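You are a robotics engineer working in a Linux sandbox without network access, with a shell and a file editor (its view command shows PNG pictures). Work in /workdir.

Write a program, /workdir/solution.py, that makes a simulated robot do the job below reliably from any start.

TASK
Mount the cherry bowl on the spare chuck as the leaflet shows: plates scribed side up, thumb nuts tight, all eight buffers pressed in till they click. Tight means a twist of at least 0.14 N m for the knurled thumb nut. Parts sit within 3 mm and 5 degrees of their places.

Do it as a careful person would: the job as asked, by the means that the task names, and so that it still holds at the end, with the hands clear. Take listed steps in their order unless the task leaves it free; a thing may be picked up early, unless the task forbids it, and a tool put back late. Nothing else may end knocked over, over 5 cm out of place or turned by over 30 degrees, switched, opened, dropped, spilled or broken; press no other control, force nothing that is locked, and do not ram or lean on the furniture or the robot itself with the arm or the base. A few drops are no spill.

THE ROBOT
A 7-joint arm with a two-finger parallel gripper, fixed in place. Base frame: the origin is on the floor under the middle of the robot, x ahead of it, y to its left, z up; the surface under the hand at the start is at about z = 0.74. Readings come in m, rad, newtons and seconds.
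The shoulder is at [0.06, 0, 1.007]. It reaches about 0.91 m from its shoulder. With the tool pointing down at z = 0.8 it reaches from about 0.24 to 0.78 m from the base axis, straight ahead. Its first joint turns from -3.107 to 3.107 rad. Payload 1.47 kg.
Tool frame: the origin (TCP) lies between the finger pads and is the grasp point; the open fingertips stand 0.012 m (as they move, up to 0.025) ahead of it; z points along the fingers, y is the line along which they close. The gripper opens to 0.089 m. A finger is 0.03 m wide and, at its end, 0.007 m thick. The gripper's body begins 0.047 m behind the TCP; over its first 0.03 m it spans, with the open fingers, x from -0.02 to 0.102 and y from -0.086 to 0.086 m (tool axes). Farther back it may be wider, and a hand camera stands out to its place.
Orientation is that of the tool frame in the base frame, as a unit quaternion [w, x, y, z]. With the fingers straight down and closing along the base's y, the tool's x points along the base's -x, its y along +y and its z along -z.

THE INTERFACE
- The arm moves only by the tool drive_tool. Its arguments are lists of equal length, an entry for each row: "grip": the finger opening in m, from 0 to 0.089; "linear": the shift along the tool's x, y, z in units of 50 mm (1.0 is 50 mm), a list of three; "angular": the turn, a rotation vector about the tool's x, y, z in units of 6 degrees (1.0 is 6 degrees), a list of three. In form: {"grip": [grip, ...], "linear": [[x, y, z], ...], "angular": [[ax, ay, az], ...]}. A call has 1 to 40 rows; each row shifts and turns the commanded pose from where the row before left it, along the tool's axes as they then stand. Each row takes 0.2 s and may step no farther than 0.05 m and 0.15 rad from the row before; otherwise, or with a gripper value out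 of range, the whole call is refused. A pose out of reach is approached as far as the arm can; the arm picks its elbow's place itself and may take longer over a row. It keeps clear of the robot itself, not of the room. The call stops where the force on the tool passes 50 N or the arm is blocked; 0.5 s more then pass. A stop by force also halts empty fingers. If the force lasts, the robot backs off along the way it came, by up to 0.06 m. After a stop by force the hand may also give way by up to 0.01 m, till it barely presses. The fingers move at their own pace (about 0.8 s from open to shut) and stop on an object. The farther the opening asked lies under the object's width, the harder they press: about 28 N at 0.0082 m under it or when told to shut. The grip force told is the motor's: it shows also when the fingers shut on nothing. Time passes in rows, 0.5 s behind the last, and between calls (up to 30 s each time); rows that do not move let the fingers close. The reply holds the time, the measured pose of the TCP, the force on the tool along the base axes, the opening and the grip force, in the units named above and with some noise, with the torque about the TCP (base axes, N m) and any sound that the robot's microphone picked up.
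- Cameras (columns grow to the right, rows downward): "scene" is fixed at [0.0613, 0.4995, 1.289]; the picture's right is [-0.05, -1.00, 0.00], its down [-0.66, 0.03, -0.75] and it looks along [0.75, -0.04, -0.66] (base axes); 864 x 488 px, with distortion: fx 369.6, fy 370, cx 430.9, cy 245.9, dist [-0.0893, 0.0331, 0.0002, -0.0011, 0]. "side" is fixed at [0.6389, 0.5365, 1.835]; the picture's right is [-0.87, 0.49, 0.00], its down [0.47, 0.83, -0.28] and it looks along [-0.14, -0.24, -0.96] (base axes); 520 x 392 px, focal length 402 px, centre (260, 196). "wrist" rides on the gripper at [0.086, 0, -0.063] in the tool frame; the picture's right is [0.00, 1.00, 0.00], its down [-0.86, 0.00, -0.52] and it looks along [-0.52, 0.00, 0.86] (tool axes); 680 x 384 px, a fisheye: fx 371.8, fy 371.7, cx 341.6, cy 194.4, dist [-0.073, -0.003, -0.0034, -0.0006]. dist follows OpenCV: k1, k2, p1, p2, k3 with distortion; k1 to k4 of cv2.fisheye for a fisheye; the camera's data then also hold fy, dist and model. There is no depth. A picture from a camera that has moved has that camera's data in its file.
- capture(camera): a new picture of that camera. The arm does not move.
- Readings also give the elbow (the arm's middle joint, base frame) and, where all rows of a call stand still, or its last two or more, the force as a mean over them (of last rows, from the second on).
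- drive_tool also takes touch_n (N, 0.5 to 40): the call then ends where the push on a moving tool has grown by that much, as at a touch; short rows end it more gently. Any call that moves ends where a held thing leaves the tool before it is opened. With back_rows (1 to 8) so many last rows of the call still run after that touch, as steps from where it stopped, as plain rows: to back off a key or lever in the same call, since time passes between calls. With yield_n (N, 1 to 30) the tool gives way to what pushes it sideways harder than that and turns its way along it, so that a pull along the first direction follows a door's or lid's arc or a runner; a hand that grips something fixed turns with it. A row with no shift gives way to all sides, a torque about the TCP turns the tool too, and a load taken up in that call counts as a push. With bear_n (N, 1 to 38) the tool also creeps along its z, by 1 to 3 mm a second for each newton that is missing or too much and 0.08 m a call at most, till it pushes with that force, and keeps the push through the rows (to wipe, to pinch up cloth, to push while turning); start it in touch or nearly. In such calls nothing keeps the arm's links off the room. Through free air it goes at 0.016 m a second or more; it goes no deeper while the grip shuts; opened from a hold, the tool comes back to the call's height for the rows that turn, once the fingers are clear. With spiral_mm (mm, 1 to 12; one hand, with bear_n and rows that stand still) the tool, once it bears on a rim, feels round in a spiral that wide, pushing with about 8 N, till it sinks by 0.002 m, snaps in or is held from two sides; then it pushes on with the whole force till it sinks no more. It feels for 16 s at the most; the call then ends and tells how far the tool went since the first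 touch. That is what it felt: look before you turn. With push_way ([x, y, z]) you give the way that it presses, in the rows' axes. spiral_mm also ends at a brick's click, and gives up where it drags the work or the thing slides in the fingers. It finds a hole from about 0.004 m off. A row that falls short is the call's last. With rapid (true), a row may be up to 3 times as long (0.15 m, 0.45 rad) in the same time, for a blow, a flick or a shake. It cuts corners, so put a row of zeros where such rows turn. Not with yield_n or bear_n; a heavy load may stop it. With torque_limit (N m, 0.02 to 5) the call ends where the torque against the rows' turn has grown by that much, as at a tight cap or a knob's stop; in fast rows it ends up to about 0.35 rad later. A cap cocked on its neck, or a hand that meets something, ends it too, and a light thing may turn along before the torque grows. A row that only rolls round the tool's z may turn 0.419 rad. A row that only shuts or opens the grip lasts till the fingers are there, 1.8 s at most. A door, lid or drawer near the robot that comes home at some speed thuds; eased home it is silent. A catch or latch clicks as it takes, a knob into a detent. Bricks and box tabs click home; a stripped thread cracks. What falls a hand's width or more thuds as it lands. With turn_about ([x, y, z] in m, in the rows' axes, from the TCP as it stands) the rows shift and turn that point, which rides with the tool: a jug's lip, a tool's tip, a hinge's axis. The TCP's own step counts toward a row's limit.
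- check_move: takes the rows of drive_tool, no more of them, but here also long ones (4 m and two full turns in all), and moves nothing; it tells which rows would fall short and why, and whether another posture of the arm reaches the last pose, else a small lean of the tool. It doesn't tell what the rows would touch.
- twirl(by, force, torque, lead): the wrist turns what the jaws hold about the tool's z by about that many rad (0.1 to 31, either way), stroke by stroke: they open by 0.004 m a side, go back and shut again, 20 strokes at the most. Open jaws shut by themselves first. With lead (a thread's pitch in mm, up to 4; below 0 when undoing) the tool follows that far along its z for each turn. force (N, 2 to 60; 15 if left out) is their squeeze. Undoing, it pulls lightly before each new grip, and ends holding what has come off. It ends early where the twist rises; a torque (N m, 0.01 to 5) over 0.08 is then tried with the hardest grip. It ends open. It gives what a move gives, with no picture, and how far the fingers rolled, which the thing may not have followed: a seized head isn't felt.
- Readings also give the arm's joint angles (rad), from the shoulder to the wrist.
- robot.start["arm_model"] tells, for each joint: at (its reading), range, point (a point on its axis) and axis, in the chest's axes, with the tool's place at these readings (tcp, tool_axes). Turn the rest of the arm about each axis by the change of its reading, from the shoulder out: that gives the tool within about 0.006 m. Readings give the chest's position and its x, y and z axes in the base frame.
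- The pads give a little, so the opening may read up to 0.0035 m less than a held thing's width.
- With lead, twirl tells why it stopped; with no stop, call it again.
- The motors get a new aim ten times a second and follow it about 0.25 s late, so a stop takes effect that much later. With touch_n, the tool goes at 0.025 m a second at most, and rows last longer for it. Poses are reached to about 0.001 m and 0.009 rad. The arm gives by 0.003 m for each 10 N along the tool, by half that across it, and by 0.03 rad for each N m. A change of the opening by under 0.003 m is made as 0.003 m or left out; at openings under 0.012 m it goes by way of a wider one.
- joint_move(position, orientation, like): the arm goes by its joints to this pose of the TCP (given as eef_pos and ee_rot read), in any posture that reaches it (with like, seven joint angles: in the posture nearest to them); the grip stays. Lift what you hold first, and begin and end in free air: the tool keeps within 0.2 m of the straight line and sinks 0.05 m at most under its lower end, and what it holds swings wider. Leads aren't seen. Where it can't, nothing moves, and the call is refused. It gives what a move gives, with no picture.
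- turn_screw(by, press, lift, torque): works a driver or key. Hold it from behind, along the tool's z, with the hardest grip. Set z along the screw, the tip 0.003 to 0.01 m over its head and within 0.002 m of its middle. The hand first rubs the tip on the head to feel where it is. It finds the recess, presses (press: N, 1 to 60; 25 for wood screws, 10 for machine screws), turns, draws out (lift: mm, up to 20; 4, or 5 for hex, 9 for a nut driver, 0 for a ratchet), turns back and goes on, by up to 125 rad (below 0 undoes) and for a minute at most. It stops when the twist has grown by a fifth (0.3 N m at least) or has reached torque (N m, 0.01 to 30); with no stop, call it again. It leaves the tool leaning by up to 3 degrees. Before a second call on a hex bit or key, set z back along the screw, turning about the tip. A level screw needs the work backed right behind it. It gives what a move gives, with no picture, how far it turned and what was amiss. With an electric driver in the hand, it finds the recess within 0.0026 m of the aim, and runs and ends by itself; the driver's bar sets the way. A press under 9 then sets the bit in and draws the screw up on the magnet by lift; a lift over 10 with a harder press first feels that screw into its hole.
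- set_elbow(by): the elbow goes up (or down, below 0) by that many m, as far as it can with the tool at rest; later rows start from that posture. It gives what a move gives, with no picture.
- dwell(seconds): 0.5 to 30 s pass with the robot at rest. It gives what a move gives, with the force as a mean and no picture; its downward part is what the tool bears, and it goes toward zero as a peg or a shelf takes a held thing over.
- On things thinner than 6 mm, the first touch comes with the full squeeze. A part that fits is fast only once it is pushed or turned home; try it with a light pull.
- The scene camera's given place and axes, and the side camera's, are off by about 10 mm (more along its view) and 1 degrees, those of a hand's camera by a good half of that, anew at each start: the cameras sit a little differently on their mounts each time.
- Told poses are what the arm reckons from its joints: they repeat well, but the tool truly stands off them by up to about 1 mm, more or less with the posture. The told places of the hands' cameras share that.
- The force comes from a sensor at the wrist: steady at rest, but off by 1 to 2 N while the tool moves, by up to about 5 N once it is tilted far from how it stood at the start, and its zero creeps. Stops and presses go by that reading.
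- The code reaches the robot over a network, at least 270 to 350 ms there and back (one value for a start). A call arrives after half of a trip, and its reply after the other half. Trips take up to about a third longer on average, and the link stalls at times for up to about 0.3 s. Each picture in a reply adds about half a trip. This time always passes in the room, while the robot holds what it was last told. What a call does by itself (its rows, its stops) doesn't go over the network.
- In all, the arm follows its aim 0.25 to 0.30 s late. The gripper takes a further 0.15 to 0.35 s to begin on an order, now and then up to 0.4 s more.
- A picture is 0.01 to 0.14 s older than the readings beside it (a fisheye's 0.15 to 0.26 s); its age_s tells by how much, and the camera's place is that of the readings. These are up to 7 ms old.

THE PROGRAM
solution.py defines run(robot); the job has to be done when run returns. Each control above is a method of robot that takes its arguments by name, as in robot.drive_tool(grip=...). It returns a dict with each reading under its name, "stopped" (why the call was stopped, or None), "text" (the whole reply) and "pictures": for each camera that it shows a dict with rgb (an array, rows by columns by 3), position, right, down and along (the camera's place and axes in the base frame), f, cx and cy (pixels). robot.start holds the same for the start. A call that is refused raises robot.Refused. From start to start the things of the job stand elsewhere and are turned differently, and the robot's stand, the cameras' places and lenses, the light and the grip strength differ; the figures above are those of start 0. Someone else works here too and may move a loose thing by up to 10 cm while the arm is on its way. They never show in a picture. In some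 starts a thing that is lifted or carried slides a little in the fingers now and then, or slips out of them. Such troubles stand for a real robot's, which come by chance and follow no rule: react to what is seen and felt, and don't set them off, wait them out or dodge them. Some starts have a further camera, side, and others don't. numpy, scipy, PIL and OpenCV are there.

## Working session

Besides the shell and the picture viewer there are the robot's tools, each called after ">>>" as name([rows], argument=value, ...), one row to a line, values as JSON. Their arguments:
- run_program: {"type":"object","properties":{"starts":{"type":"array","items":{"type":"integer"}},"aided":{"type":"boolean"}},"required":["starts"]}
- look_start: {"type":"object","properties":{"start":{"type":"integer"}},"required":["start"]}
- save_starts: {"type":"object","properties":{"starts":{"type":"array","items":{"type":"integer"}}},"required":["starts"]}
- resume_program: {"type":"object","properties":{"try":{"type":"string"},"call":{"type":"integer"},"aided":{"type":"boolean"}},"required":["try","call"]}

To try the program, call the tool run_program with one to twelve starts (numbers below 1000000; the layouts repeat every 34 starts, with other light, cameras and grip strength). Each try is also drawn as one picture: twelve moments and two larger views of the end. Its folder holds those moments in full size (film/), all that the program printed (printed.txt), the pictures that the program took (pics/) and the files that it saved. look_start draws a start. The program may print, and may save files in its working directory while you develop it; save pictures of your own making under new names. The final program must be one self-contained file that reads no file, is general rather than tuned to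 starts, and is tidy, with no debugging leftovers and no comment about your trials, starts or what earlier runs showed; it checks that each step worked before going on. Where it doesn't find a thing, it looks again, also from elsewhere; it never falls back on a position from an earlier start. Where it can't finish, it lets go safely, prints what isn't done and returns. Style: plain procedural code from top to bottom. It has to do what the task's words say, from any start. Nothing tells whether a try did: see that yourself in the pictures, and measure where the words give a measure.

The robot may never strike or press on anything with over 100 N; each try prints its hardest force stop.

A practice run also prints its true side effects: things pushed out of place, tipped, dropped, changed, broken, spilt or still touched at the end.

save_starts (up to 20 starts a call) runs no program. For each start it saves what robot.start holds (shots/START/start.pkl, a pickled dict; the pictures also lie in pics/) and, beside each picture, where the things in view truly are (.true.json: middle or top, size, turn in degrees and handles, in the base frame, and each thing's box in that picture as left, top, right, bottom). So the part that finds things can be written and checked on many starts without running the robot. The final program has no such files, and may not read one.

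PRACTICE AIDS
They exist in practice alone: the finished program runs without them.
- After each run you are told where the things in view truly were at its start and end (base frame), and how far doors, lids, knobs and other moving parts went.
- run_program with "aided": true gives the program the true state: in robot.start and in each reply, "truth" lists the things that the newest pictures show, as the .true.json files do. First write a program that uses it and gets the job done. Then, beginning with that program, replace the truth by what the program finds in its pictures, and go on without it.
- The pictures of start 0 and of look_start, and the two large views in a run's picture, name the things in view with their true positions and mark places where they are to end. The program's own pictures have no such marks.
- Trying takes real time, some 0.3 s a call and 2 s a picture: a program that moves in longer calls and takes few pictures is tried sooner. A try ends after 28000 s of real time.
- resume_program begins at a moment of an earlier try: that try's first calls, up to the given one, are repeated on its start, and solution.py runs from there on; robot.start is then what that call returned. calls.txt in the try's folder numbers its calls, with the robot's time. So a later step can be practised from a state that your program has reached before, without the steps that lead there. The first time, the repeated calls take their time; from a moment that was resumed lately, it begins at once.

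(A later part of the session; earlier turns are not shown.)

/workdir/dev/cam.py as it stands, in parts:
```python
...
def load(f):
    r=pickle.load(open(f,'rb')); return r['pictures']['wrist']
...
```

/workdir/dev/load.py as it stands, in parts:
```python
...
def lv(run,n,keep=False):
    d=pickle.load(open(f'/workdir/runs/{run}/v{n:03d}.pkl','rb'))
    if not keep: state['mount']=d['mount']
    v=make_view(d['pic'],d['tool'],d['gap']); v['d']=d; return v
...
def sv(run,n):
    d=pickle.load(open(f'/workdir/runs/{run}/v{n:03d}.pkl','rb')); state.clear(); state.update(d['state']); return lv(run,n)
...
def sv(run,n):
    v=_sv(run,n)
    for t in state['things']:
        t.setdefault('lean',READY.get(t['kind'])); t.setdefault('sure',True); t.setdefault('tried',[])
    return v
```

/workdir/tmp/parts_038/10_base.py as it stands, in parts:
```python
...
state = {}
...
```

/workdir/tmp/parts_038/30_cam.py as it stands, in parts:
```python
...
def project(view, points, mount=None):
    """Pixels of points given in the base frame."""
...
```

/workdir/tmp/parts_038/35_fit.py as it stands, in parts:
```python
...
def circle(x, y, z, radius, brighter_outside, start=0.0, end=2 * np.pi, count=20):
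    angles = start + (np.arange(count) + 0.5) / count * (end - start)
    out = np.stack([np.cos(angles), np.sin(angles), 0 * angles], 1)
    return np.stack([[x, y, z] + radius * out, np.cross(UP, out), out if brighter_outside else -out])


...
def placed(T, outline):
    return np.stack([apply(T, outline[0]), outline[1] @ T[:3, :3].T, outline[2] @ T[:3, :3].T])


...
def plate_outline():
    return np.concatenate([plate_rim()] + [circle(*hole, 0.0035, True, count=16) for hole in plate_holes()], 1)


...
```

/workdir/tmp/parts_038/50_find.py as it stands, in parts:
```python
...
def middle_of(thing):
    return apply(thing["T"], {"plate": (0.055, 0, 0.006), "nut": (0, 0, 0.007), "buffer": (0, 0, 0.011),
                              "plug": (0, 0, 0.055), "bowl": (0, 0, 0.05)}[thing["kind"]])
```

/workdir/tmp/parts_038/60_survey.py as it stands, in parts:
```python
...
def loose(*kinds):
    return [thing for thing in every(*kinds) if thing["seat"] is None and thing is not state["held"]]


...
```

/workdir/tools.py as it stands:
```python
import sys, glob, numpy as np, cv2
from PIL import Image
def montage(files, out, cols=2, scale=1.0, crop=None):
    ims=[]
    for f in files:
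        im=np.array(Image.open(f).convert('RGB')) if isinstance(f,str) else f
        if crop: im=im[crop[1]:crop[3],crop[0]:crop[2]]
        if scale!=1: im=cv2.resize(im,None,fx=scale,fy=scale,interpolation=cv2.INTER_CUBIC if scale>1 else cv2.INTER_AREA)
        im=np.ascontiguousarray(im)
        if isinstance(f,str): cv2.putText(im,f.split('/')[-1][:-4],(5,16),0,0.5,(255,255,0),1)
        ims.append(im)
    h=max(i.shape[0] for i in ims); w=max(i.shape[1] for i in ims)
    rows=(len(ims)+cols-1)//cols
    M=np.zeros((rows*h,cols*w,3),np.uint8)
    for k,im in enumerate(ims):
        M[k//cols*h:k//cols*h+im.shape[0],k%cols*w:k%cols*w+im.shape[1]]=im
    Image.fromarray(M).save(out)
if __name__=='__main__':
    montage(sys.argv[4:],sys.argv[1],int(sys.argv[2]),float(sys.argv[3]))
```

```bash
cd /workdir; W=170 ./LL 043_start145 94 112; echo; W=170 ./LL 043_start145 150 185 | grep -v route
```

```text
289 #94 snap 29
289 #94 hover plate 0.5741 0.7759
289 #95 drive 3 {'touch_n': 4} [0.0862, 0.6333, 0.7631] F [0.0, -0.5, 0.3] gap 0.0735 0.1 
292 #96 drive 1 [0.0865, 0.6334, 0.7634] F [-0.3, -0.9, 0.2] gap 0.0611 27.4 
295 #97 drive 2 [0.0865, 0.6334, 0.7634] F [-0.3, 0.0, 0.1] gap 0.0611 27.6 
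296 #98 drive 6 {'touch_n': 20} [0.0867, 0.6341, 0.7831] F [0.0, -0.2, -1.8] gap 0.0611 27.9 
298 #98 route 23 2.0117
298 #99 drive 31 [0.4151, 0.4386, 0.8586] F [-0.3, -0.3, -1.3] gap 0.0611 27.0 
307 #100 snap 30
307 #100 grip plate [1.8495, 0.1813, -2.2902] [-1.5828, -0.3279, -1.1679] 0.5393
307 #101 drive 4 [0.4134, 0.4376, 0.8553] F [-0.2, 0.1, -1.4] gap 0.0611 27.5 
309 #102 drive 13 {'touch_n': 4} [0.4135, 0.4377, 0.8492] F [1.3, 0.6, -0.4] gap 0.0611 27.4 ["stopped in row 5 TOUCH]
311 #102 touch [0.2969, 0.1357, 22.3325]
311 #103 drive 8 {'bear_n': 5, 'yield_n': 1.5} [0.4152, 0.4387, 0.845] F [3.0, 2.6, -0.8] gap 0.0611 28.0 
313 #103 bear [1.9969, 1.1357, 18.1325]
313 #104 drive 5 {'bear_n': 8, 'spiral_mm': 4} [0.4157, 0.439, 0.8296] F [0.3, -0.7, 0.6] gap 0.0611 27.4 ['the tool went since the first touch: [0.0003, 0.0003, -0.0058]
317 #104 spiral [2.4969, 1.4357, 2.7325]
317 #105 drive 4 [0.4164, 0.4392, 0.8586] F [-0.1, -0.1, -1.5] gap 0.0611 27.5 
319 #106 snap 31
319 #106 grip plate [0.2469, -0.0127, -0.0252] [-0.2706, -0.1222, 0.0633] 0.5393
319 #107 drive 4 [0.4129, 0.4374, 0.8547] F [-0.2, -0.2, -1.4] gap 0.0611 27.1 
321 #108 drive 13 {'touch_n': 4} [0.4134, 0.4382, 0.849] F [0.4, -0.1, -0.6] gap 0.0611 27.8 ["stopped in row 5 TOUCH]
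323 #108 touch [0.2806, 0.6784, 22.2527]
323 #109 drive 8 {'bear_n': 5, 'yield_n': 1.5} [0.4149, 0.4387, 0.8446] F [3.3, 2.8, -0.7] gap 0.0611 27.1 
325 #109 bear [1.7806, 1.1784, 17.8527]
325 #110 drive 5 {'bear_n': 8, 'spiral_mm': 4} [0.4157, 0.4392, 0.8293] F [0.4, -0.1, 0.7] gap 0.0611 27.2 ['the tool went since the first touch: [0.0005, 0.0003, -0.0061
328 #110 spiral [2.5806, 1.6784, 2.5527]
328 #111 drive 4 [0.4157, 0.4396, 0.8586] F [0.0, -0.7, -1.2] gap 0.0611 27.5 
330 #111 SETBACK the plate would not go in
330 #112 drive 3 [0.4158, 0.4396, 0.8789] F [-0.6, -0.1, -1.6] gap 0.0611 27.5 
332 #112 route 25 2.2129

442 #150 snap 41
442 #150 arcs [0.262800008058548]
442 #150 PART plate [0.3118, 0.2947, 0.746] 0 direct
442 #151 drive 15 [0.3129, 0.2955, 0.8025] F [-0.5, -0.3, -0.4] gap 0.0741 0.1 
448 #152 snap 42
448 #152 hover plate 0.3454 0.7241
448 #153 drive 4 {'touch_n': 4} [0.3126, 0.295, 0.7623] F [-0.4, -0.5, 0.0] gap 0.0741 0.1 
452 #154 drive 1 [0.3126, 0.2951, 0.7625] F [-0.6, -0.5, 0.1] gap 0.0611 27.6 
453 #155 drive 2 [0.3127, 0.2951, 0.7625] F [-1.1, -1.1, 1.0] gap 0.0611 27.1 
455 #156 drive 6 {'touch_n': 20} [0.3127, 0.2951, 0.7825] F [0.0, -0.3, -1.7] gap 0.0611 27.7 
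457 #157 drive 32 [0.416, 0.3624, 0.8586] F [-0.2, -0.5, -1.7] gap 0.0611 27.4 
466 #158 snap 43
466 #158 grip plate [2.0904, 0.2013, -2.7767] [-1.9818, -0.1218, -0.8726] 0.573
466 #159 drive 4 [0.4173, 0.3615, 0.8537] F [-0.3, -0.4, -1.5] gap 0.0611 28.0 
468 #160 drive 13 {'touch_n': 4} [0.4178, 0.3616, 0.8484] F [-0.6, -0.9, 0.3] gap 0.0611 27.8 ["stopped in row 5 TOUCH]
470 #160 touch [0.4398, 0.4722, 22.6962]
470 #161 drive 8 {'bear_n': 5, 'yield_n': 1.5} [0.4175, 0.3615, 0.8483] F [0.5, 0.6, 2.8] gap 0.0611 27.5 
472 #161 bear [0.1398, 0.3722, 22.5962]
472 #162 drive 5 {'bear_n': 8, 'spiral_mm': 4} [0.4159, 0.3637, 0.8287] F [-0.8, -0.5, 0.2] gap 0.0611 27.8 ['the tool went since the first touch: [-0.0015, 0.0022, -0.01
478 #162 spiral [-1.4602, 2.5722, 2.9962]
478 #163 drive 4 [0.4165, 0.3642, 0.8572] F [0.2, -0.1, -1.3] gap 0.0611 27.8 
480 #164 snap 44
480 #164 grip plate [0.4124, -0.0068, -0.4483] [-0.6929, -0.0482, 0.052] 0.5281
480 #165 drive 4 [0.4168, 0.3611, 0.8538] F [-0.1, -0.4, -1.7] gap 0.0611 27.5 
482 #166 drive 13 {'touch_n': 4} [0.4173, 0.3614, 0.8481] F [-0.7, -1.0, 0.4] gap 0.0611 27.6 ["stopped in row 4 TOUCH]
484 #166 touch [-0.1617, 0.3779, 22.8385]
484 #167 drive 8 {'bear_n': 5, 'yield_n': 1.5} [0.4171, 0.3609, 0.848] F [-0.1, 0.6, 2.6] gap 0.0611 27.3 
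486 #167 bear [-0.3617, -0.1221, 22.7385]
486 #168 drive 5 {'bear_n': 8, 'spiral_mm': 4} [0.4157, 0.3641, 0.8287] F [-0.8, -0.1, -0.6] gap 0.0611 27.1 ['the tool went since the first touch: [-0.0013, 0.0032, -0.0
492 #168 spiral [-1.7617, 3.0779, 3.4385]
492 #169 drive 4 [0.4157, 0.3639, 0.8567] F [0.0, -0.1, -1.8] gap 0.0611 27.2 
494 #169 SETBACK the plate would not go in
494 #170 drive 3 [0.4161, 0.3638, 0.8774] F [-0.5, 0.0, -1.4] gap 0.0611 27.6 
495 #171 drive 36 [0.0413, 0.561, 0.781] F [0.1, 0.2, -1.4] gap 0.0611 27.6 
505 #172 drive 10 {'touch_n': 2} [0.0404, 0.5607, 0.7624] F [0.0, 0.0, -0.3] gap 0.0611 27.4 ["stopped in row 8 TOUCH]
507 #173 drive 1 [0.0404, 0.5607, 0.7625] F [-0.3, -0.2, 0.2] gap 0.0735 0.1 
509 #174 drive 6 [0.0412, 0.5607, 0.8226] F [-0.2, -0.8, -0.1] gap 0.0735 0.0 
511 #175 drive 23 [0.2517, 0.6946, 0.8438] F [-0.2, -0.5, -0.4] gap 0.0883 0.1 
517 #176 joint 0 {'position': [0.252, 0.695, 0.844], 'orientation': [-0.224, 0.483, 0.836, 0.13], 'like': [1.199, 0.787, 0.025, 1.385, 0.601, 0.711, -1.291]} [0.2518, 0.6
518 #177 snap 45
518 #177 arcs [0.2529999911785126]
518 #177 PART plate [0.2244, 0.7232, 0.746] 0 aside
518 #178 drive 11 [0.2243, 0.7149, 0.8043] F [0.1, -0.3, -0.2] gap 0.0735 0.1 
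523 #179 snap 46
523 #179 hover plate 0.5234 0.7328
523 #180 drive 4 {'touch_n': 4} [0.2236, 0.7246, 0.7656] F [-0.4, -0.5, -0.5] gap 0.0735 0.0 
526 #181 drive 1 [0.2235, 0.7251, 0.7664] F [-0.8, -1.2, 2.2] gap 0.0611 27.9 
528 #182 drive 2 [0.2235, 0.725, 0.7664] F [-0.2, 0.4, 1.1] gap 0.0611 28.1 
529 #183 drive 6 {'touch_n': 20} [0.2231, 0.725, 0.786] F [-0.4, -0.3, -1.7] gap 0.0611 27.1 
531 #184 drive 27 [0.2123, 0.6099, 0.7841] F [-0.2, -0.2, -1.9] gap 0.0611 27.3 
538 #185 drive 10 {'touch_n': 2} [0.2116, 0.6103, 0.7664] F [0.1, -0.6, -0.4] gap 0.0611 27.5 ["stopped in row 9 TOUCH]
```

```bash
cd /workdir; cat parts/55_locate.py; grep -E "snap|LOCATE nut" runs/043_start150/log.txt | awk '$3=="snap"{s=$4} $3=="LOCATE"{printf "%s:%s/%s ", s,$6,$5}'
```

```text
# ---------------------------------------------------------------- finding a part in any pose

def backdrop(view, solid_list):
    """For every third pixel, where its sight line meets the bench or comes close to one of the solids."""
    ray = rays(view, np.stack(np.indices(view["free"].shape)[::-1, 1::3, 1::3], -1))
    shape, ray = ray.shape, ray.reshape(-1, 3)
    points, going = camera_pose(view)[:3, 3] + 0.05 * ray, np.flatnonzero(ray[:, 2] < -0.1)
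    for _ in range(25):
        steps = np.minimum(distances(points[going], solid_list, False) - 0.002, (BENCH - points[going, 2]) / ray[going, 2])
        points[going] += steps[:, None] * ray[going]
        going = going[steps > 0.0005]
    return points.reshape(shape)


def strays(view, kind):
    """Rough places of the patches in a part's colour, on the bench or a known thing, that nothing accounts for."""
    hits = backdrop(view, obstacles())
    masks = {name: mask[1::3, 1::3] > 0 for name, mask in colours(view).items()}
    alike = [solid for thing in every(kind, "leaflet", "column", *LOOKALIKES[kind]) for solid in solids(thing)]
    odd = distances(hits.reshape(-1, 3), alike, False).reshape(hits.shape[:2]) > 0.005
    ground = masks["bench"] | (hits[..., 2] > BENCH + 0.001)
    patches = masks[COLOURS[kind]] & odd & (hits[..., 2] < BENCH + 0.13)
    count, labels, _, middles = cv2.connectedComponentsWithStats(np.uint8(patches))
    areas = (3 * np.linalg.norm(hits - camera_pose(view)[:3, 3], axis=2) / view["f"] / SIZES[kind]) ** 2
    places = []
    for label in range(1, count):
        own = labels == label
        if areas[own].sum() > 0.6 and np.ptp(hits[own], axis=0).max() < 7 * SIZES[kind]:
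            around = (cv2.dilate(np.uint8(own), np.ones((5, 5))) > own) & masks["seen"]
            place = on_level(view, 3 * middles[label] + 1, np.median(hits[own, 2]) + 0.01)
            if on_bench(place) and ground[around].sum() > 0.08 * around.sum():
                places.append(place)
    return places


def evidence(view, kind, solid_list):
    """A map that is high on a part's colour and low off it; less so where known things are behind or before it."""
    masks = colours(view)
    trust = np.where(backdrop(view, solid_list)[..., 2] < BENCH + 0.001, 1, 0.5).astype(np.float32)
    if kind == "plug":
        tint = np.maximum(masks["wood"], masks["dark"] / 2)
    else:
        red, blue = TINTS[kind]
        tint = np.clip((red * view["red"] + blue * view["blue"]) / (red ** 2 + blue ** 2), 0, 1)
    if kind == "plate":
        tint *= masks["pale"]
    return (tint - 0.5) * masks["seen"] * cv2.resize(trust, tint.shape[::-1])


def contrast(view, image, points, reach):
    """For each set of points, how much higher the image is just inside their silhouette than just outside."""
    pixels = project(view, points)
    corners = np.take_along_axis(pixels, (pixels @ rings([(1, 0)], 24)[:, :2].T).argmax(1)[..., None], 1)
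    sides = np.roll(corners, -1, 1) - corners
    lengths = np.linalg.norm(sides, axis=2)
    out = reach * sides[..., ::-1] * [1, -1] / (lengths[..., None] + 1e-9)
    steps = sum(sample(image, corners + at * sides - out) - sample(image, corners + at * sides + out)
                for at in (0.17, 0.5, 0.83))
    return (steps * lengths).sum(1) / lengths.sum(1) / 3


def overflow(view, image, points):
    """The share of the bench round a silhouette that has the part's colour too, as along a wooden edge."""
    body = covered(project(view, points), image.shape)
    ring = cv2.dilate(body, np.ones((41, 41))) > cv2.dilate(body, np.ones((11, 11)))
    return (image[ring] > 0.4).sum() / max(ring.sum(), 1)


def likeliest(views, maps, kind, place, lean, solid_list, count=120):
    """Score and pose of the part near a place, by random search: resting on the bench with its axis so many
    degrees off the vertical, or, with lean None, in any pose in which it touches something."""
    shell = outline_points(kind) if kind == "plate" else rings(PROFILES[kind], 16)
    middle, size, random = shell.mean(0), SIZES[kind], np.random.default_rng(0)
    free = np.array([lean is None, lean is None, True])

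    def frames(turns, places):
        poses = np.tile(np.eye(4), (count, 1, 1))
        poses[:, :3, :3] = turns
        poses[:, :3, 3] = places - turns @ middle
        poses[:, 2, 3] -= lowest(poses, shell) * (lean is not None)
        return poses

    def judge(poses, images, reach):
        gap = np.minimum(clearance(poses, np.vstack([shell, (shell + middle) / 2]), solid_list, False), lowest(poses, shell))
        seen = [contrast(view, image, apply(poses, shell), reach) for view, image in zip(views, images)]
        return np.mean(seen, 0) - 25 * np.maximum(np.abs(gap) - 0.002, 0)

    turns = Rotation.from_rotvec(random.uniform(-np.pi, np.pi, (count, 3)) * free).as_matrix()
    turns = turns @ pose(turn=(0, (lean or 0) * DEG, 0))[:3, :3]
    places = place + random.normal(0, 0.008 + 0.4 * size, (count, 3))
    for scale in np.geomspace(1, 0.08, 9):
        reach = max(2, 750 * size * scale)
        images = [cv2.GaussianBlur(image, (0, 0), reach / 1.5) for image in maps]
        scores = judge(frames(turns, places), images, reach)
        for _ in range(12 if lean is None else 5):
            steps = scale * random.normal(size=(2, count, 3)) * random.uniform(0.1, 1, (2, count, 1))
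            new_turns, new_places = Rotation.from_rotvec(0.7 * steps[0] * free).as_matrix() @ turns, places + 0.4 * size * steps[1]
            new_scores = judge(frames(new_turns, new_places), images, reach)
            better = new_scores > scores
            turns[better], places[better], scores[better] = new_turns[better], new_places[better], new_scores[better]
        order = np.argsort(-scores)
        order[-count // 4:] = order[:count // 4]
        turns, places, scores = turns[order], places[order], scores[order]
    T = frames(turns, places)[0]
    return scores[0] - np.mean([overflow(view, image, apply(T, shell)) for view, image in zip(views, maps)]), T


def scribed(views, T):
    """Whether the upper face of a plate shows the scribed arcs."""
    polar = np.array([[r * way(a) + PLATE_THICK * UP for a in np.arange(-38, 39, 2) * DEG]
                      for r in np.arange(0.031, 0.0815, 0.0005)])
    depths = []
    for view in views:
        pixels = project(view, apply(T, polar))
        light, free = sample(view["light"], pixels), sample(view["free"], pixels)
        dips = np.minimum(light[:-6], light[6:]) - light[3:-3]
        depths.append(np.sort(np.median(dips * (free[3:-3] > 0.99), 1))[-6:].mean())
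    LOG("arcs", np.array(depths))
    return max(depths) > 0.04


def exact_plate(views, rough):
    """Score, pose and lean of a plate, from a rough pose that may have the wrong face up. Near the chuck,
    the plate is also looked for on and over the free seats."""
    starts, fits = [rough if rough[2, 2] > 0 else rough @ FLIP], []
    if apart(rough[:3, 3], seat_pose("plate", 0)[:3, 3]) < 0.17:
        starts += [seat_pose("plate", k) @ flat(0, -STUD_RADIUS * turn, height, turn) for k in free_seats("plate")
                   for turn, height in ((0, 0), (0, 0.011), (0.15, 0.008), (-0.15, 0.008), (0, STUD_HEIGHT))]
    for start in starts:
        outline = steep_outline(start) if start[2, 2] < 0.35 else plate_outline()
        x, score = fit(views, lambda x, _: (placed(start @ pose(x[:3], x[3:]), outline), None), np.zeros(6),
                       (0.003, 0.003, 0.003, 0.05, 0.05, 0.05), "r", (8, 5, 3, 2))
        fits.append((score, start @ pose(x[:3], x[3:])))
    score, top = max(fits, key=lambda one: one[0])
    level = apply(top, outline_points("plate"))[:, 2].max() < BENCH + PLATE_THICK + 0.003
    if level:
        top = flat(*top[:2, 3], BENCH, yaw_of(top))
    T, lean = (top, 0) if scribed(views, top) else (top @ FLIP, 180)
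    return score, T, lean if level else None


def pose_in(views, kind, place, solid_list):
    """Score, pose and lean of a part that the views show near a place. A part is hardly ever out of level
    unless something props it up."""
    maps = [evidence(view, kind, solid_list) for view in views]
    near = [solid for solid in solid_list if distances(place[None], [solid], False)[0] < 0.1]
    free_score, free = likeliest(views, maps, kind, place, None, near)
    if kind == "plate":
        return exact_plate(views, free)
    rests = [(*likeliest(views, maps, kind, place, lean, near), lean) for lean in (0, 90, 180)]
    best = max(rests, key=lambda rest: rest[0])
    propped = clearance(free[None], outline_points(kind), near, False)[0] < 0.004
    LOG("poses", kind, [(lean, round(float(score), 3)) for score, _, lean in rests], round(float(free_score), 3), propped)
    if free_score > best[0] + (0.06 if propped else 0.2):
        return free_score, free, None
    if kind == "nut" and best[2] != 90:
        LOG("tops", [fit_resting(view, kind, rests[0][1], (3, 2))[1] for view in views])
        return rests[0] if np.mean([fit_resting(view, kind, rests[0][1], (3, 2))[1] for view in views]) > 0.75 else rests[2]
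    return best
26:180/0.291 61:180/0.2865 66:90/0.5262 70:90/0.5417 74:180/0.3088 90:90/0.5564 94:180/0.3046 98:90/0.5623 102:180/0.2984 106:90/0.5807 110:180/0.3072 115:180/0.3019 119:90/0.5434 123:180/0.2842 127:90/0.5374 131:180/0.3004 136:180/0.298 142:180/0.2894 146:90/0.5449 150:180/0.2987 154:90/0.5312 158:0/0.508 
```

```bash
cd /workdir; grep -E "poses nut|tops" runs/043_start150/log.txt | cut -c1-120 | awk '{$1="";print}' | sed -n '1,14p;33,40p'; python3 - <<'E'
exec(open('/workdir/dev/load.py').read())
rows=[]
for last in (61,66,74,90,94,154,158):
    sv('043_start150',last); ims=[]
    for n in range(last-3,last+1):
        v=lv('043_start150',n); im=v['d']['pic']['rgb']
        th=min(loose('nut'),key=lambda t:np.linalg.norm(project(v,middle_of(t))-[340,194])); c=project(v,middle_of(th)).astype(int)
        ims.append(cv2.resize(im[c[1]-40:c[1]+40,c[0]-45:c[0]+45],None,fx=1.7,fy=1.7,interpolation=cv2.INTER_CUBIC))
    rows.append(np.hstack(ims))
from PIL import Image
Image.fromarray(np.vstack(rows)).save('tmp/m.png')
E
```

```text
 #56 poses nut [(0, 0.51), (90, 0.407), (180, 0.291)] 0.533 False
 #56 tops [np.float64(0.9545454545454546), np.float64(0.6136363636363636), np.float64(0.9318181818181818), np.float64
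 #187 poses nut [(0, 0.514), (90, 0.406), (180, 0.286)] 0.538 False
 #187 tops [np.float64(0.8863636363636364), np.float64(0.4090909090909091), np.float64(0.9772727272727273), np.float6
 #206 poses nut [(0, 0.364), (90, 0.526), (180, 0.24)] 0.566 False
 #214 poses nut [(0, 0.387), (90, 0.542), (180, 0.251)] 0.562 False
 #233 poses nut [(0, 0.536), (90, 0.429), (180, 0.309)] 0.561 False
 #233 tops [np.float64(0.9318181818181818), np.float64(0.45454545454545453), np.float64(0.9318181818181818), np.float
 #346 poses nut [(0, 0.387), (90, 0.556), (180, 0.233)] 0.592 False
 #365 poses nut [(0, 0.539), (90, 0.426), (180, 0.305)] 0.56 False
 #365 tops [np.float64(0.9090909090909091), np.float64(0.5454545454545454), np.float64(0.9318181818181818), np.float
 #385 poses nut [(0, 0.401), (90, 0.562), (180, 0.232)] 0.595 False
 #404 poses nut [(0, 0.522), (90, 0.415), (180, 0.298)] 0.535 False
 #404 tops [np.float64(0.9772727272727273), np.float64(0.4090909090909091), np.float64(0.9545454545454546), np.float
 #638 poses nut [(0, 0.376), (90, 0.531), (180, 0.223)] 0.578 False
 #657 poses nut [(0, 0.508), (90, 0.424), (180, 0.296)] 0.547 False
 #657 tops [np.float64(0.9318181818181818), np.float64(0.8181818181818182), np.float64(0.9545454545454546), np.float
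```

View /workdir/tmp/m.png

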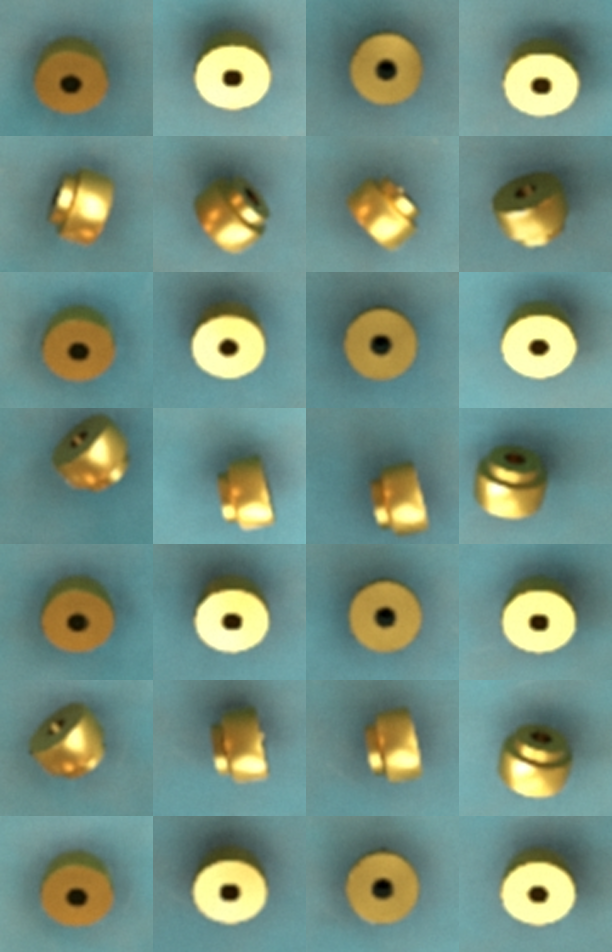

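```bash
cd /workdir; python3 - <<'E'
import glob,re,os,numpy as np
for d in sorted(glob.glob('/workdir/runs/0*')):
    if not os.path.exists(d+'/log.txt'): continue
    L=open(d+'/log.txt').read().split('\n'); sn=0
    for i,l in enumerate(L):
        if ' snap ' in l and len(l.split())==4: sn=l.split()[3]
        if ' tops ' in l and 'poses nut' in L[i-1]:
            p=re.findall(r'\((\d+), (-?[\d.]+)\)',L[i-1]); t=[round(float(x),2) for x in re.findall(r'float64\(([\d.]+)\)',l)]
            if '043_start150' in d and int(sn)>75: continue
            print(os.path.basename(d),sn,[float(x[1]) for x in p],t,L[i+1].split()[5] if 'LOCATE' in L[i+1] else '')
E
grep -n "def fit_resting" -A32 parts/*.py | cut -d- -f3- | head -60
```

```text
024_start38 48 [0.63, 0.507, 0.329] [0.95, 0.91, 0.98, 0.86] 0
024_start38 59 [0.615, 0.489, 0.39] [0.98, 0.86, 1.0, 1.0] 0
024_start48 50 [0.007, 0.007, 0.009] [0.0, 0.0, 0.0, 0.0] 180
024_start48 55 [0.627, 0.516, 0.323] [0.98, 1.0, 1.0, 1.0] 0
024_start49 44 [0.618, 0.498, 0.336] [0.93, 0.95, 1.0, 0.98] 0
024_start6 59 [0.673, 0.486, 0.459] [1.0, 1.0, 1.0, 1.0] 0
024_start64 55 [0.007, 0.009, 0.009] [0.0, 0.0, 0.0, 0.0] 180
024_start64 60 [0.671, 0.531, 0.41] [0.95, 1.0, 1.0, 1.0] 0
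024_start66 62 [0.655, 0.511, 0.392] [0.93, 1.0, 1.0, 1.0] 0
027_start41 45 [0.631, 0.5, 0.337] [0.95, 1.0, 0.98, 1.0] 0
027_start45 22 [0.585, 0.46, 0.353] [1.0, 0.82, 1.0, 0.8] 0
027_start45 56 [0.274, 0.006, 0.003] [0.7, 0.91, 0.86, 0.98] 0
027_start45 67 [0.618, 0.498, 0.329] [0.8, 0.89, 0.93, 1.0] 0
027_start51 26 [0.643, 0.521, 0.343] [0.95, 0.95, 1.0, 0.93] 0
029_start60 27 [0.666, 0.535, 0.353] [1.0, 1.0, 1.0, 1.0] 0
029_start65 56 [0.654, 0.506, 0.361] [0.95, 1.0, 1.0, 1.0] 0
032_start61 124 [0.588, 0.474, 0.337] [0.91, 0.98, 0.93, 0.8] 0
033_start37 82 [0.635, 0.521, 0.336] [0.93, 1.0, 0.98, 1.0] 0
033_start37 98 [0.624, 0.505, 0.329] [1.0, 1.0, 0.98, 1.0] 0
033_start37 113 [0.684, 0.547, 0.507] [1.0, 1.0, 1.0, 1.0] 0
033_start40 49 [0.579, 0.505, 0.626] [0.45, 0.52, 0.84, 0.55] 180
033_start40 53 [0.647, 0.571, 0.643] [0.66, 0.52, 0.77, 0.52] 180
033_start40 57 [0.501, 0.363, 0.581] [0.5, 0.5, 0.66, 0.5] 180
033_start40 88 [0.65, 0.514, 0.355] [0.91, 1.0, 0.95, 1.0] 0
033_start40 96 [0.634, 0.499, 0.347] [0.93, 1.0, 0.95, 1.0] 0
033_start68 78 [0.58, 0.463, 0.315] [0.95, 0.98, 1.0, 0.8] 0
033_start77 75 [0.281, 0.199, 0.188] [0.98, 1.0, 0.95, 1.0] 0
033_start88 92 [0.631, 0.512, 0.331] [0.95, 1.0, 1.0, 1.0] 0
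033_start88 107 [0.582, 0.454, 0.31] [0.95, 1.0, 1.0, 1.0] 0
033_start93 81 [0.56, 0.389, 0.564] [0.5, 0.5, 0.57, 0.5] 180
033_start93 86 [0.638, 0.517, 0.333] [0.89, 1.0, 1.0, 0.95] 0
033_start95 23 [0.006, 0.006, 0.015] [0.0, 0.0, 0.0, 0.0] 180
033_start95 61 [0.617, 0.486, 0.34] [0.95, 1.0, 1.0, 1.0] 0
038_start111 52 [0.618, 0.495, 0.355] [0.82, 0.93, 1.0, 0.89] 0
038_start117 54 [0.6, 0.488, 0.33] [0.89, 1.0, 0.95, 0.98] 0
038_start120 52 [0.614, 0.49, 0.322] [0.89, 0.91, 0.98, 1.0] 0
038_start123 57 [0.63, 0.523, 0.343] [0.89, 0.93, 1.0, 0.93] 0
038_start129 59 [0.664, 0.519, 0.515] [1.0, 1.0, 1.0, 1.0] 0
038_start129 68 [0.48, 0.343, 0.535] [0.5, 0.5, 0.66, 0.48] 180
038_start129 73 [0.487, 0.338, 0.525] [0.48, 0.5, 0.59, 0.57] 180
038_start129 87 [0.618, 0.487, 0.343] [0.91, 0.93, 1.0, 0.98] 0
043_start145 72 [0.011, 0.013, 0.015] [0.0, 0.0, 0.0, 0.0] 180
043_start145 77 [0.637, 0.505, 0.346] [0.89, 1.0, 1.0, 1.0] 0
043_start146 66 [0.65, 0.521, 0.351] [1.0, 1.0, 1.0, 0.98] 0
043_start148 54 [0.595, 0.504, 0.454] [0.91, 0.98, 0.98, 0.91] 0
043_start150 26 [0.51, 0.407, 0.291] [0.95, 0.61, 0.93, 0.39] 180
043_start150 61 [0.514, 0.406, 0.286] [0.89, 0.41, 0.98, 0.5] 180
043_start150 74 [0.536, 0.429, 0.309] [0.93, 0.45, 0.93, 0.36] 180
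043_start154 70 [0.587, 0.464, 0.318] [0.93, 0.73, 0.98, 0.98] 0
parts/35_fit.py:154:def fit_resting(view, kind, T, reaches):
    """Refines the pose of a part that rests on something level."""
    return fit_part(view, kind, T, (0.004, 0.004, 0, 0, 0, 0.1 if kind in ("plate", "buffer", "rack") else 0), reaches)
```

```bash
cd /workdir; cat parts/30_cam.py | sed -n 28,81p; sed -n 1,152p parts/35_fit.py; python3 - <<'E'
import glob,re,os,numpy as np,collections
D=collections.defaultdict(list)
for d in sorted(glob.glob('/workdir/runs/02[4-9]*')+glob.glob('/workdir/runs/0[34]*')):
    if not os.path.exists(d+'/log.txt'): continue
    for l in open(d+'/log.txt'):
        w=l.split()
        if len(w)>4 and w[2] in('seated','hover','grip'): D[w[2],w[3]].append((float(w[-1]),os.path.basename(d)[:3]+'_'+d.split('start')[1]))
for k,v in sorted(D.items()):
    v.sort(); print(k,len(v),'p5 %.2f'%v[len(v)//20][0],[('%.2f'%a,b) for a,b in v[:5]])
E
```

```text
def on_level(view, pixels, z):
    """Where the sight lines through pixels meet the height z."""
    eye, ray = camera_pose(view)[:3, 3], rays(view, pixels)
    return eye + ray * (z - eye[2]) / np.minimum(ray[..., 2:], -0.05)


def sample(image, pixels):
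    pixels = np.asarray(pixels, np.float32)
    rows = pixels.reshape(-1, 1, 2) if pixels.ndim == 2 else pixels
    values = cv2.remap(image, rows, None, cv2.INTER_LINEAR)
    return values.reshape(pixels.shape[:-1] + image.shape[2:])


def make_view(picture, tool, gap):
    """A picture with its maps. For telling colours apart: light (log brightness), red and blue (log ratios
    to green), all 0 on the bench. For finding edges: r, g, warm, yellow. Free: where no finger is."""
    view = {key: picture[key] for key in ("rgb", "f", "fy", "cx", "cy", "dist")}
    view["tool"] = tool
    rgb = picture["rgb"].astype(np.float32)
    log = np.log(cv2.GaussianBlur(rgb, (0, 0), 0.7) + 6)
    red, blue = log[..., 0] - log[..., 1], log[..., 2] - log[..., 1]
    bench = (red < -0.27) & (blue > -0.15) & (rgb[..., 1] > 50)
    rows, columns = np.indices(red.shape)
    if "bench" in state:
        bench[bench] = on_bench(on_level(view, np.stack([columns[bench], rows[bench]], 1), BENCH))
    if bench.sum() > 5000:
        state["bench_colour"] = [np.median(m[bench]) for m in (red, blue, log.mean(2))]
    red0, blue0, light0 = state.get("bench_colour", (-0.4, 0.03, 4.8))
    r, g, b = cv2.split(cv2.GaussianBlur(rgb, (0, 0), 0.7) / np.float32(np.exp(light0)))
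    view.update(red=red - red0, blue=blue - blue0, light=log.mean(2) - light0, r=r, g=g, warm=r - g,
                yellow=(r + g) / 2 - b)
    free = np.ones(red.shape, np.uint8)
    for side in (-1, 1):
        finger = grid([-0.019, 0.019], side * (gap / 2 + np.array([0, 0.013])), [-0.04, tip_reach(gap) + 0.002])
        knuckle = grid([-0.019, 0.019], side * (gap / 2 + np.array([0, 0.04])), [-0.04, tip_reach(gap) - 0.04])
        for box in (finger, knuckle):
            cv2.fillConvexPoly(free, cv2.convexHull(project(view, apply(tool, box)).astype(np.int32)), 0)
    free[np.hypot(columns - view["cx"], rows - view["cy"]) > 335] = 0
    free[[0, -1]] = free[:, [0, -1]] = 0
    view["free"] = free.astype(np.float32)
    return view


def tip_reach(gap):
    """How far the fingertips stand ahead of the TCP at this opening."""
    return np.sqrt(0.055 ** 2 - (gap / 2 - 0.009) ** 2) - 0.0298


def plan_view(view, T, half, step):
    """Pixels of a square patch in the plane of T; rows run along its y, columns along its x."""
    line = np.arange(-half, half + step / 2, step)
    x, y = np.meshgrid(line, line)
    return project(view, apply(T, np.stack([x, y, 0 * x], -1)))


# ---------------------------------------------------------------- fitting outlines to pictures
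# An outline is three arrays: points, the edge's direction at each, and the way to its brighter side.

def circle(x, y, z, radius, brighter_outside, start=0.0, end=2 * np.pi, count=20):
    angles = start + (np.arange(count) + 0.5) / count * (end - start)
    out = np.stack([np.cos(angles), np.sin(angles), 0 * angles], 1)
    return np.stack([[x, y, z] + radius * out, np.cross(UP, out), out if brighter_outside else -out])


def line(a, b, brighter, count=10):
    a, b = np.array(a, float), np.array(b, float)
    points = a + np.outer((np.arange(count) + 0.5) / count, b - a)
    return np.stack([points, np.tile((b - a) / np.linalg.norm(b - a), (count, 1)), np.tile(brighter, (count, 1))])


def placed(T, outline):
    return np.stack([apply(T, outline[0]), outline[1] @ T[:3, :3].T, outline[2] @ T[:3, :3].T])


def silhouette(view, T, profile, count=48):
    """The outline, in its own frame, of a round part as the camera sees it; brighter inside."""
    points = rings(profile, 48)
    sight = apply(T, points) - camera_pose(view)[:3, 3]
    across = np.linalg.svd(sight.mean(0)[None])[2]
    image = sight @ across[1:].T / np.abs(sight @ across[:1].T)
    order = cv2.convexHull((1000 * image).astype(np.float32), returnPoints=False)[:, 0]
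    order = np.append(order, order[0])
    length = np.append(0, np.cumsum(np.linalg.norm(np.diff(image[order], axis=0), axis=1)))
    spaced = np.stack([np.interp(np.arange(count) / count * length[-1], length, c) for c in points[order].T], 1)
    along = np.roll(spaced, -1, 0) - np.roll(spaced, 1, 0)
    inward = spaced.mean(0) - spaced
    return np.stack([spaced] + [v / np.linalg.norm(v, axis=1, keepdims=True) for v in (along, inward)])


def chuck_outline(view, T):
    """The jaws against what lies under them: lower edges on the sides that face the camera, else upper ones."""
    edges = []
    for k in range(4):
        jaw = flat(0, 0, 0, k * np.pi / 2)
        eye = apply(inverse(T @ jaw), camera_pose(view)[:3, 3])
        for a, b, out, count in (((0.07, -0.014), (0.07, 0.014), (1, 0, 0), 8),
                                 ((0.018, -0.013), (0.018, 0.013), (-1, 0, 0), 6),
                                 ((0.022, 0.016), (0.068, 0.016), (0, 1, 0), 12),
                                 ((0.022, -0.016), (0.068, -0.016), (0, -1, 0), 12)):
            z = -0.0063 if np.dot(eye[:2] - a, out[:2]) > 0 else 0
            edges.append(placed(jaw, line((*a, z), (*b, z), out, count)))
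    return np.concatenate(edges, 1)


def plate_holes():
    """The holes' middles on a plate's top: for the stud, the dowel and the two buffers."""
    return np.array([STUD_RADIUS * way(0), DOWEL_RADIUS * way(0), BUFFER_RADIUS * way(22.5 * DEG),
                     BUFFER_RADIUS * way(-22.5 * DEG)]) + PLATE_THICK * UP


def plate_rim():
    edges = [circle(0, 0, PLATE_THICK, PLATE_OUTER + 0.0002, False, -43 * DEG, 43 * DEG, 24),
             circle(0, 0, PLATE_THICK, PLATE_INNER - 0.0002, True, -38 * DEG, 38 * DEG, 8)]
    for side in (-45 * DEG, 45 * DEG):
        start = 0.0009 * way(-side) + PLATE_THICK * UP
        edges.append(line(start + 0.03 * way(side), start + 0.08 * way(side), way(-side)))
    return np.concatenate(edges, 1)


def plate_outline():
    return np.concatenate([plate_rim()] + [circle(*hole, 0.0035, True, count=16) for hole in plate_holes()], 1)


def steep_outline(T):
    """Of a plate that stands on edge only the narrow sides that face up are bright."""
    points, along, _ = plate_rim()[:, plate_rim()[2] @ T[2, :3] < -0.3]
    return np.concatenate([[points - down * PLATE_THICK * UP, along, 0 * along + (2 * down - 1) * UP] for down in (0, 1)], 1)


def rack_outline():
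    corners = np.array([(1, 1, 1), (-1, 1, 1), (-1, -1, 1), (1, -1, 1)]) * RACK_SIZE
    edges = [line(a, b, -(a + b) * [1, 1, 0]) for a, b in zip(corners, np.roll(corners, 1, 0))]
    holes = grid([-0.025, 0.025], [-0.075, -0.025, 0.025, 0.075], RACK_SIZE[2:])
    return np.concatenate(edges + [circle(*hole, 0.004, True, count=6) for hole in holes], 1)


def part_outlines(kind, view, T):
    """The outlines, in its own frame, by which a part may be known, each with the map that shows it best."""
    if kind in ("plate", "rack"):
        return [(plate_outline() if kind == "plate" else rack_outline(), "r")]
    if kind == "nut":
        top = [circle(0, 0, 0.014, 0.01068, False, count=24), circle(0, 0, 0.014, 0.003, True)]
        return [(np.concatenate(top, 1), "yellow")]
    pad = [(circle(0, 0, 0.07, 0.014, True, count=32), "g")] if kind == "plug" else []
    return [(silhouette(view, T, PROFILES[kind]), "warm")] + pad


def find_edges(view, outline, image, reach, least, mount=None):
    """For each point of an outline: the pixel of the nearest strong edge, its normal, and whether there is one."""
    pixels = project(view, outline[0], mount)
    along = project(view, outline[0] + 1e-4 * outline[1], mount) - pixels
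    normal = along[:, ::-1] * [1, -1] / (np.linalg.norm(along, axis=1, keepdims=True) + 1e-12)
    normal *= np.sign((normal * (project(view, outline[0] + 1e-4 * outline[2], mount) - pixels)).sum(1))[:, None]
    offsets = np.arange(-reach - 1.5, reach + 1.51, 0.5)
    profile = sample(image, pixels[:, None] + offsets[:, None] * normal[:, None])
    slope, offsets = profile[:, 4:] - profile[:, :-4], offsets[2:-2]
    peak = (slope * np.exp(-0.5 * (offsets / reach) ** 2))[:, 1:-1].argmax(1) + 1
    rows = np.arange(len(peak))
    for _ in range(2):
        peak = np.clip(peak + np.argmax([slope[rows, peak + k] for k in (-1, 0, 1)], 0) - 1, 1, len(offsets) - 2)
    before, top, after = (slope[rows, peak + k] for k in (-1, 0, 1))
    shift = offsets[peak] + 0.25 * np.clip((after - before) / np.maximum(2 * top - before - after, 1e-6), -1, 1)
    found = pixels + shift[:, None] * normal
    in_sight = sample(view["free"], found) > 0.99
    return found, normal, in_sight & (top > least) & (top >= before) & (top >= after), in_sight


def fit(views, model, guess, spread, channel, reaches=(6, 3, 2), least=0.08):
    """Fits model(values, view) -> (outline, mount) to the views. Returns the values, and the share of
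    the outline in sight that an edge confirms."""
    values, guess, spread = np.array(guess, float), np.array(guess, float), np.array(spread, float)
    for reach in reaches:
        edges = []
        for view in views:
            outline, mount = model(values, view)
            edges.append(find_edges(view, outline, view[channel], reach, least, mount))

        def misses(x):
            parts = []
            for view, (found, normal, good, _) in zip(views, edges):
                outline, mount = model(x, view)
                parts.append(((project(view, outline[0], mount) - found) * normal).sum(1)[good])
            return np.concatenate(parts)

        def errors(x):
            return np.append(reach / 5 * np.arcsinh(misses(x) / (reach / 5)), 0.5 * (x - guess) / spread)

        values = least_squares(errors, values, x_scale=spread, max_nfev=15).x
    in_sight = sum(edge[3].sum() for edge in edges)
    total = sum(len(edge[3]) for edge in edges)
    return values, (np.abs(misses(values)) < 0.8).sum() / max(in_sight, 0.4 * total)


def fit_part(view, kind, T, spread, reaches=(6, 3, 2), frame=np.eye(4)):
    """Refines a part's pose; returns it with a score. Spread tells how far it may be off along and about
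    the axes of frame."""
    axes = frame[:3, :3]

    def shifted(x):
        return moved(pose(turn=axes @ x[3:]) @ moved(T, -T[:3, 3]), T[:3, 3] + axes @ x[:3])

    x, score = max((fit([view], lambda x, _: (placed(shifted(x), outline), None), np.zeros(6), np.maximum(spread, 1e-6),
                        channel, reaches) for outline, channel in part_outlines(kind, view, T)), key=lambda one: one[1])
    return shifted(x), score

('grip', 'nut') 267 p5 0.42 [('0.26', '043_153'), ('0.31', '037_39'), ('0.32', '043_153'), ('0.33', '043_143'), ('0.33', '043_150')]
('grip', 'plate') 283 p5 0.56 [('0.49', '033_95'), ('0.52', '027_51'), ('0.53', '043_145'), ('0.54', '029_61'), ('0.54', '029_62')]
('hover', 'bowl') 79 p5 0.69 [('0.60', '038_123'), ('0.62', '024_38'), ('0.67', '033_88'), ('0.69', '033_40'), ('0.69', '043_154')]
('hover', 'buffer') 1002 p5 0.69 [('0.00', '024_42'), ('0.00', '024_66'), ('0.00', '027_35'), ('0.00', '027_54'), ('0.00', '029_56')]
('hover', 'nut') 339 p5 0.82 [('0.00', '024_64'), ('0.00', '027_41'), ('0.00', '027_45'), ('0.00', '027_45'), ('0.00', '033_95')]
('hover', 'plate') 336 p5 0.65 [('0.03', '024_53'), ('0.03', '027_47'), ('0.06', '043_146'), ('0.54', '024_38'), ('0.55', '027_35')]
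('hover', 'plug') 100 p5 0.62 [('0.52', '029_65'), ('0.52', '038_120'), ('0.58', '024_52'), ('0.58', '033_93'), ('0.62', '024_38')]
('seated', 'bowl') 64 p5 0.62 [('0.58', '043_150'), ('0.62', '024_48'), ('0.62', '033_77'), ('0.62', '043_146'), ('0.64', '034_37')]
('seated', 'buffer') 1039 p5 0.83 [('0.44', '027_34'), ('0.60', '038_102'), ('0.62', '029_57'), ('0.67', '043_153'), ('0.68', '038_120')]
('seated', 'nut') 264 p5 0.61 [('0.55', '024_63'), ('0.55', '033_93'), ('0.57', '024_48'), ('0.57', '033_95'), ('0.57', '043_144')]
('seated', 'plate') 267 p5 0.66 [('0.60', '038_105'), ('0.61', '043_143'), ('0.61', '043_145'), ('0.63', '043_147'), ('0.64', '024_64')]
```

```bash
cd /workdir; python3 - <<'E'
import glob,re,os,numpy as np,collections
sunk=[];hs=[];rows=[]
for d in sorted(glob.glob('/workdir/runs/02[4-9]*')+glob.glob('/workdir/runs/0[34]*')):
    if not os.path.exists(d+'/log.txt') or '039_' in d: continue
    L=[l for l in open(d+'/log.txt') if len(l.split())>3 and l.split()[2] in('nut','seated','grip','touch','bear','spiral','snap','SETBACK')]
    for i,l in enumerate(L):
        w=l.split(); g=lambda l,k=0:eval(re.findall(r'\[[^\]]*\]',l)[k])
        if w[2]=='nut': sunk.append(g(l)[2])
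        if w[2]=='seated' and w[3]=='nut': hs.append(g(l)[2])
        if w[2]=='grip' and w[3]=='plate' and i+2<len(L) and ' touch ' in L[i+1]:
            fin=L[i+3] if i+3<len(L) and ' spiral ' in L[i+3] else L[i+2]
            if '[' in fin: rows.append((g(l)[2],g(l)[0],g(l,1)[0],float(w[-1]),g(L[i+1])[2],g(fin)[2],' spiral ' in fin,os.path.basename(d),L[i-1].split()[3]))
print('sunk',np.percentile(sunk,[0,1,5,50,95,99,100]).round(1),'height',np.percentile(hs,[0,1,5,50,95,99,100]).round(1))
rows.sort()
for r in rows[:16]: print('dz %.1f dx %.1f tilt %.1f sc %.2f touch %.1f final %.1f'%r[:6],*r[6:])
print(len(rows),'dz pct',np.percentile([r[0] for r in rows],[5,25,50,75,95]).round(1),'final pct',np.percentile([r[5] for r in rows],[0,5,25,50,75,95,99]).round(1),'spirals',sum(r[6] for r in rows))
exec(open('/workdir/dev/load.py').read())
ims=[]
for run,n in (('043_start145',30),('043_start145',43)):
    v=sv(run,n); im=v['d']['pic']['rgb'].copy(); th=state['held']; T=v['tool']@th['in_hand']
    im=cv2.resize(im,None,fx=2,fy=2,interpolation=cv2.INTER_CUBIC)
    for p in project(v,placed(T,plate_outline())[0]): cv2.circle(im,(int(2*p[0]+.5),int(2*p[1]+.5)),1,(255,0,0),-1)
    ims.append(im[130:768,380:980])
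from PIL import Image
Image.fromarray(np.hstack(ims)).save('tmp/m.png')
E
```

```text
sunk [-3.1 -2.5 -1.9  0.9  3.4  4.5  6.6] height [-0.2 -0.1 -0.   0.5  1.1  1.3  1.7]
dz -2.8 dx 2.1 tilt -2.0 sc 0.57 touch 22.7 final 3.0 True 043_start145 43
dz -2.5 dx -0.0 tilt 1.0 sc 0.54 touch 14.0 final 13.0 True 029_start61 153
dz -2.4 dx 0.3 tilt 0.7 sc 0.59 touch 13.5 final 12.0 True 029_start61 149
dz -2.3 dx 1.8 tilt -1.6 sc 0.54 touch 22.3 final 2.7 True 043_start145 30
dz -2.2 dx 1.8 tilt -1.4 sc 0.56 touch 11.9 final 2.5 False 043_start145 34
dz -1.9 dx 0.1 tilt 1.6 sc 0.62 touch 13.0 final 11.4 True 029_start61 157
dz -1.7 dx 0.2 tilt 0.4 sc 0.56 touch 13.5 final 11.8 True 029_start61 145
dz -1.7 dx 0.6 tilt 0.3 sc 0.62 touch 1.5 final 1.1 False 024_start38 33
dz -1.6 dx -0.3 tilt 1.7 sc 0.56 touch 12.2 final 10.4 True 029_start61 161
dz -1.4 dx -1.2 tilt -0.4 sc 0.65 touch 0.9 final 0.6 False 043_start150 32
dz -1.3 dx 0.2 tilt -0.2 sc 0.58 touch 3.1 final 0.9 False 043_start143 41
dz -1.3 dx 0.8 tilt -0.2 sc 0.60 touch 4.9 final 1.0 False 037_start39 49
dz -1.2 dx -1.3 tilt -0.8 sc 0.61 touch 0.9 final 0.6 False 029_start61 63
dz -1.2 dx -1.2 tilt -0.6 sc 0.67 touch 1.2 final 0.8 False 024_start38 37
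dz -1.2 dx -1.3 tilt -0.9 sc 0.59 touch 0.9 final 0.6 False 033_start40 37
dz -1.1 dx -0.5 tilt -0.4 sc 0.55 touch 6.1 final 0.2 False 037_start39 45
277 dz pct [-1.2 -0.1  0.4  0.7  1.3] final pct [-2.3 -0.9 -0.5 -0.2  0.1  2.5 11.6] spirals 30
```

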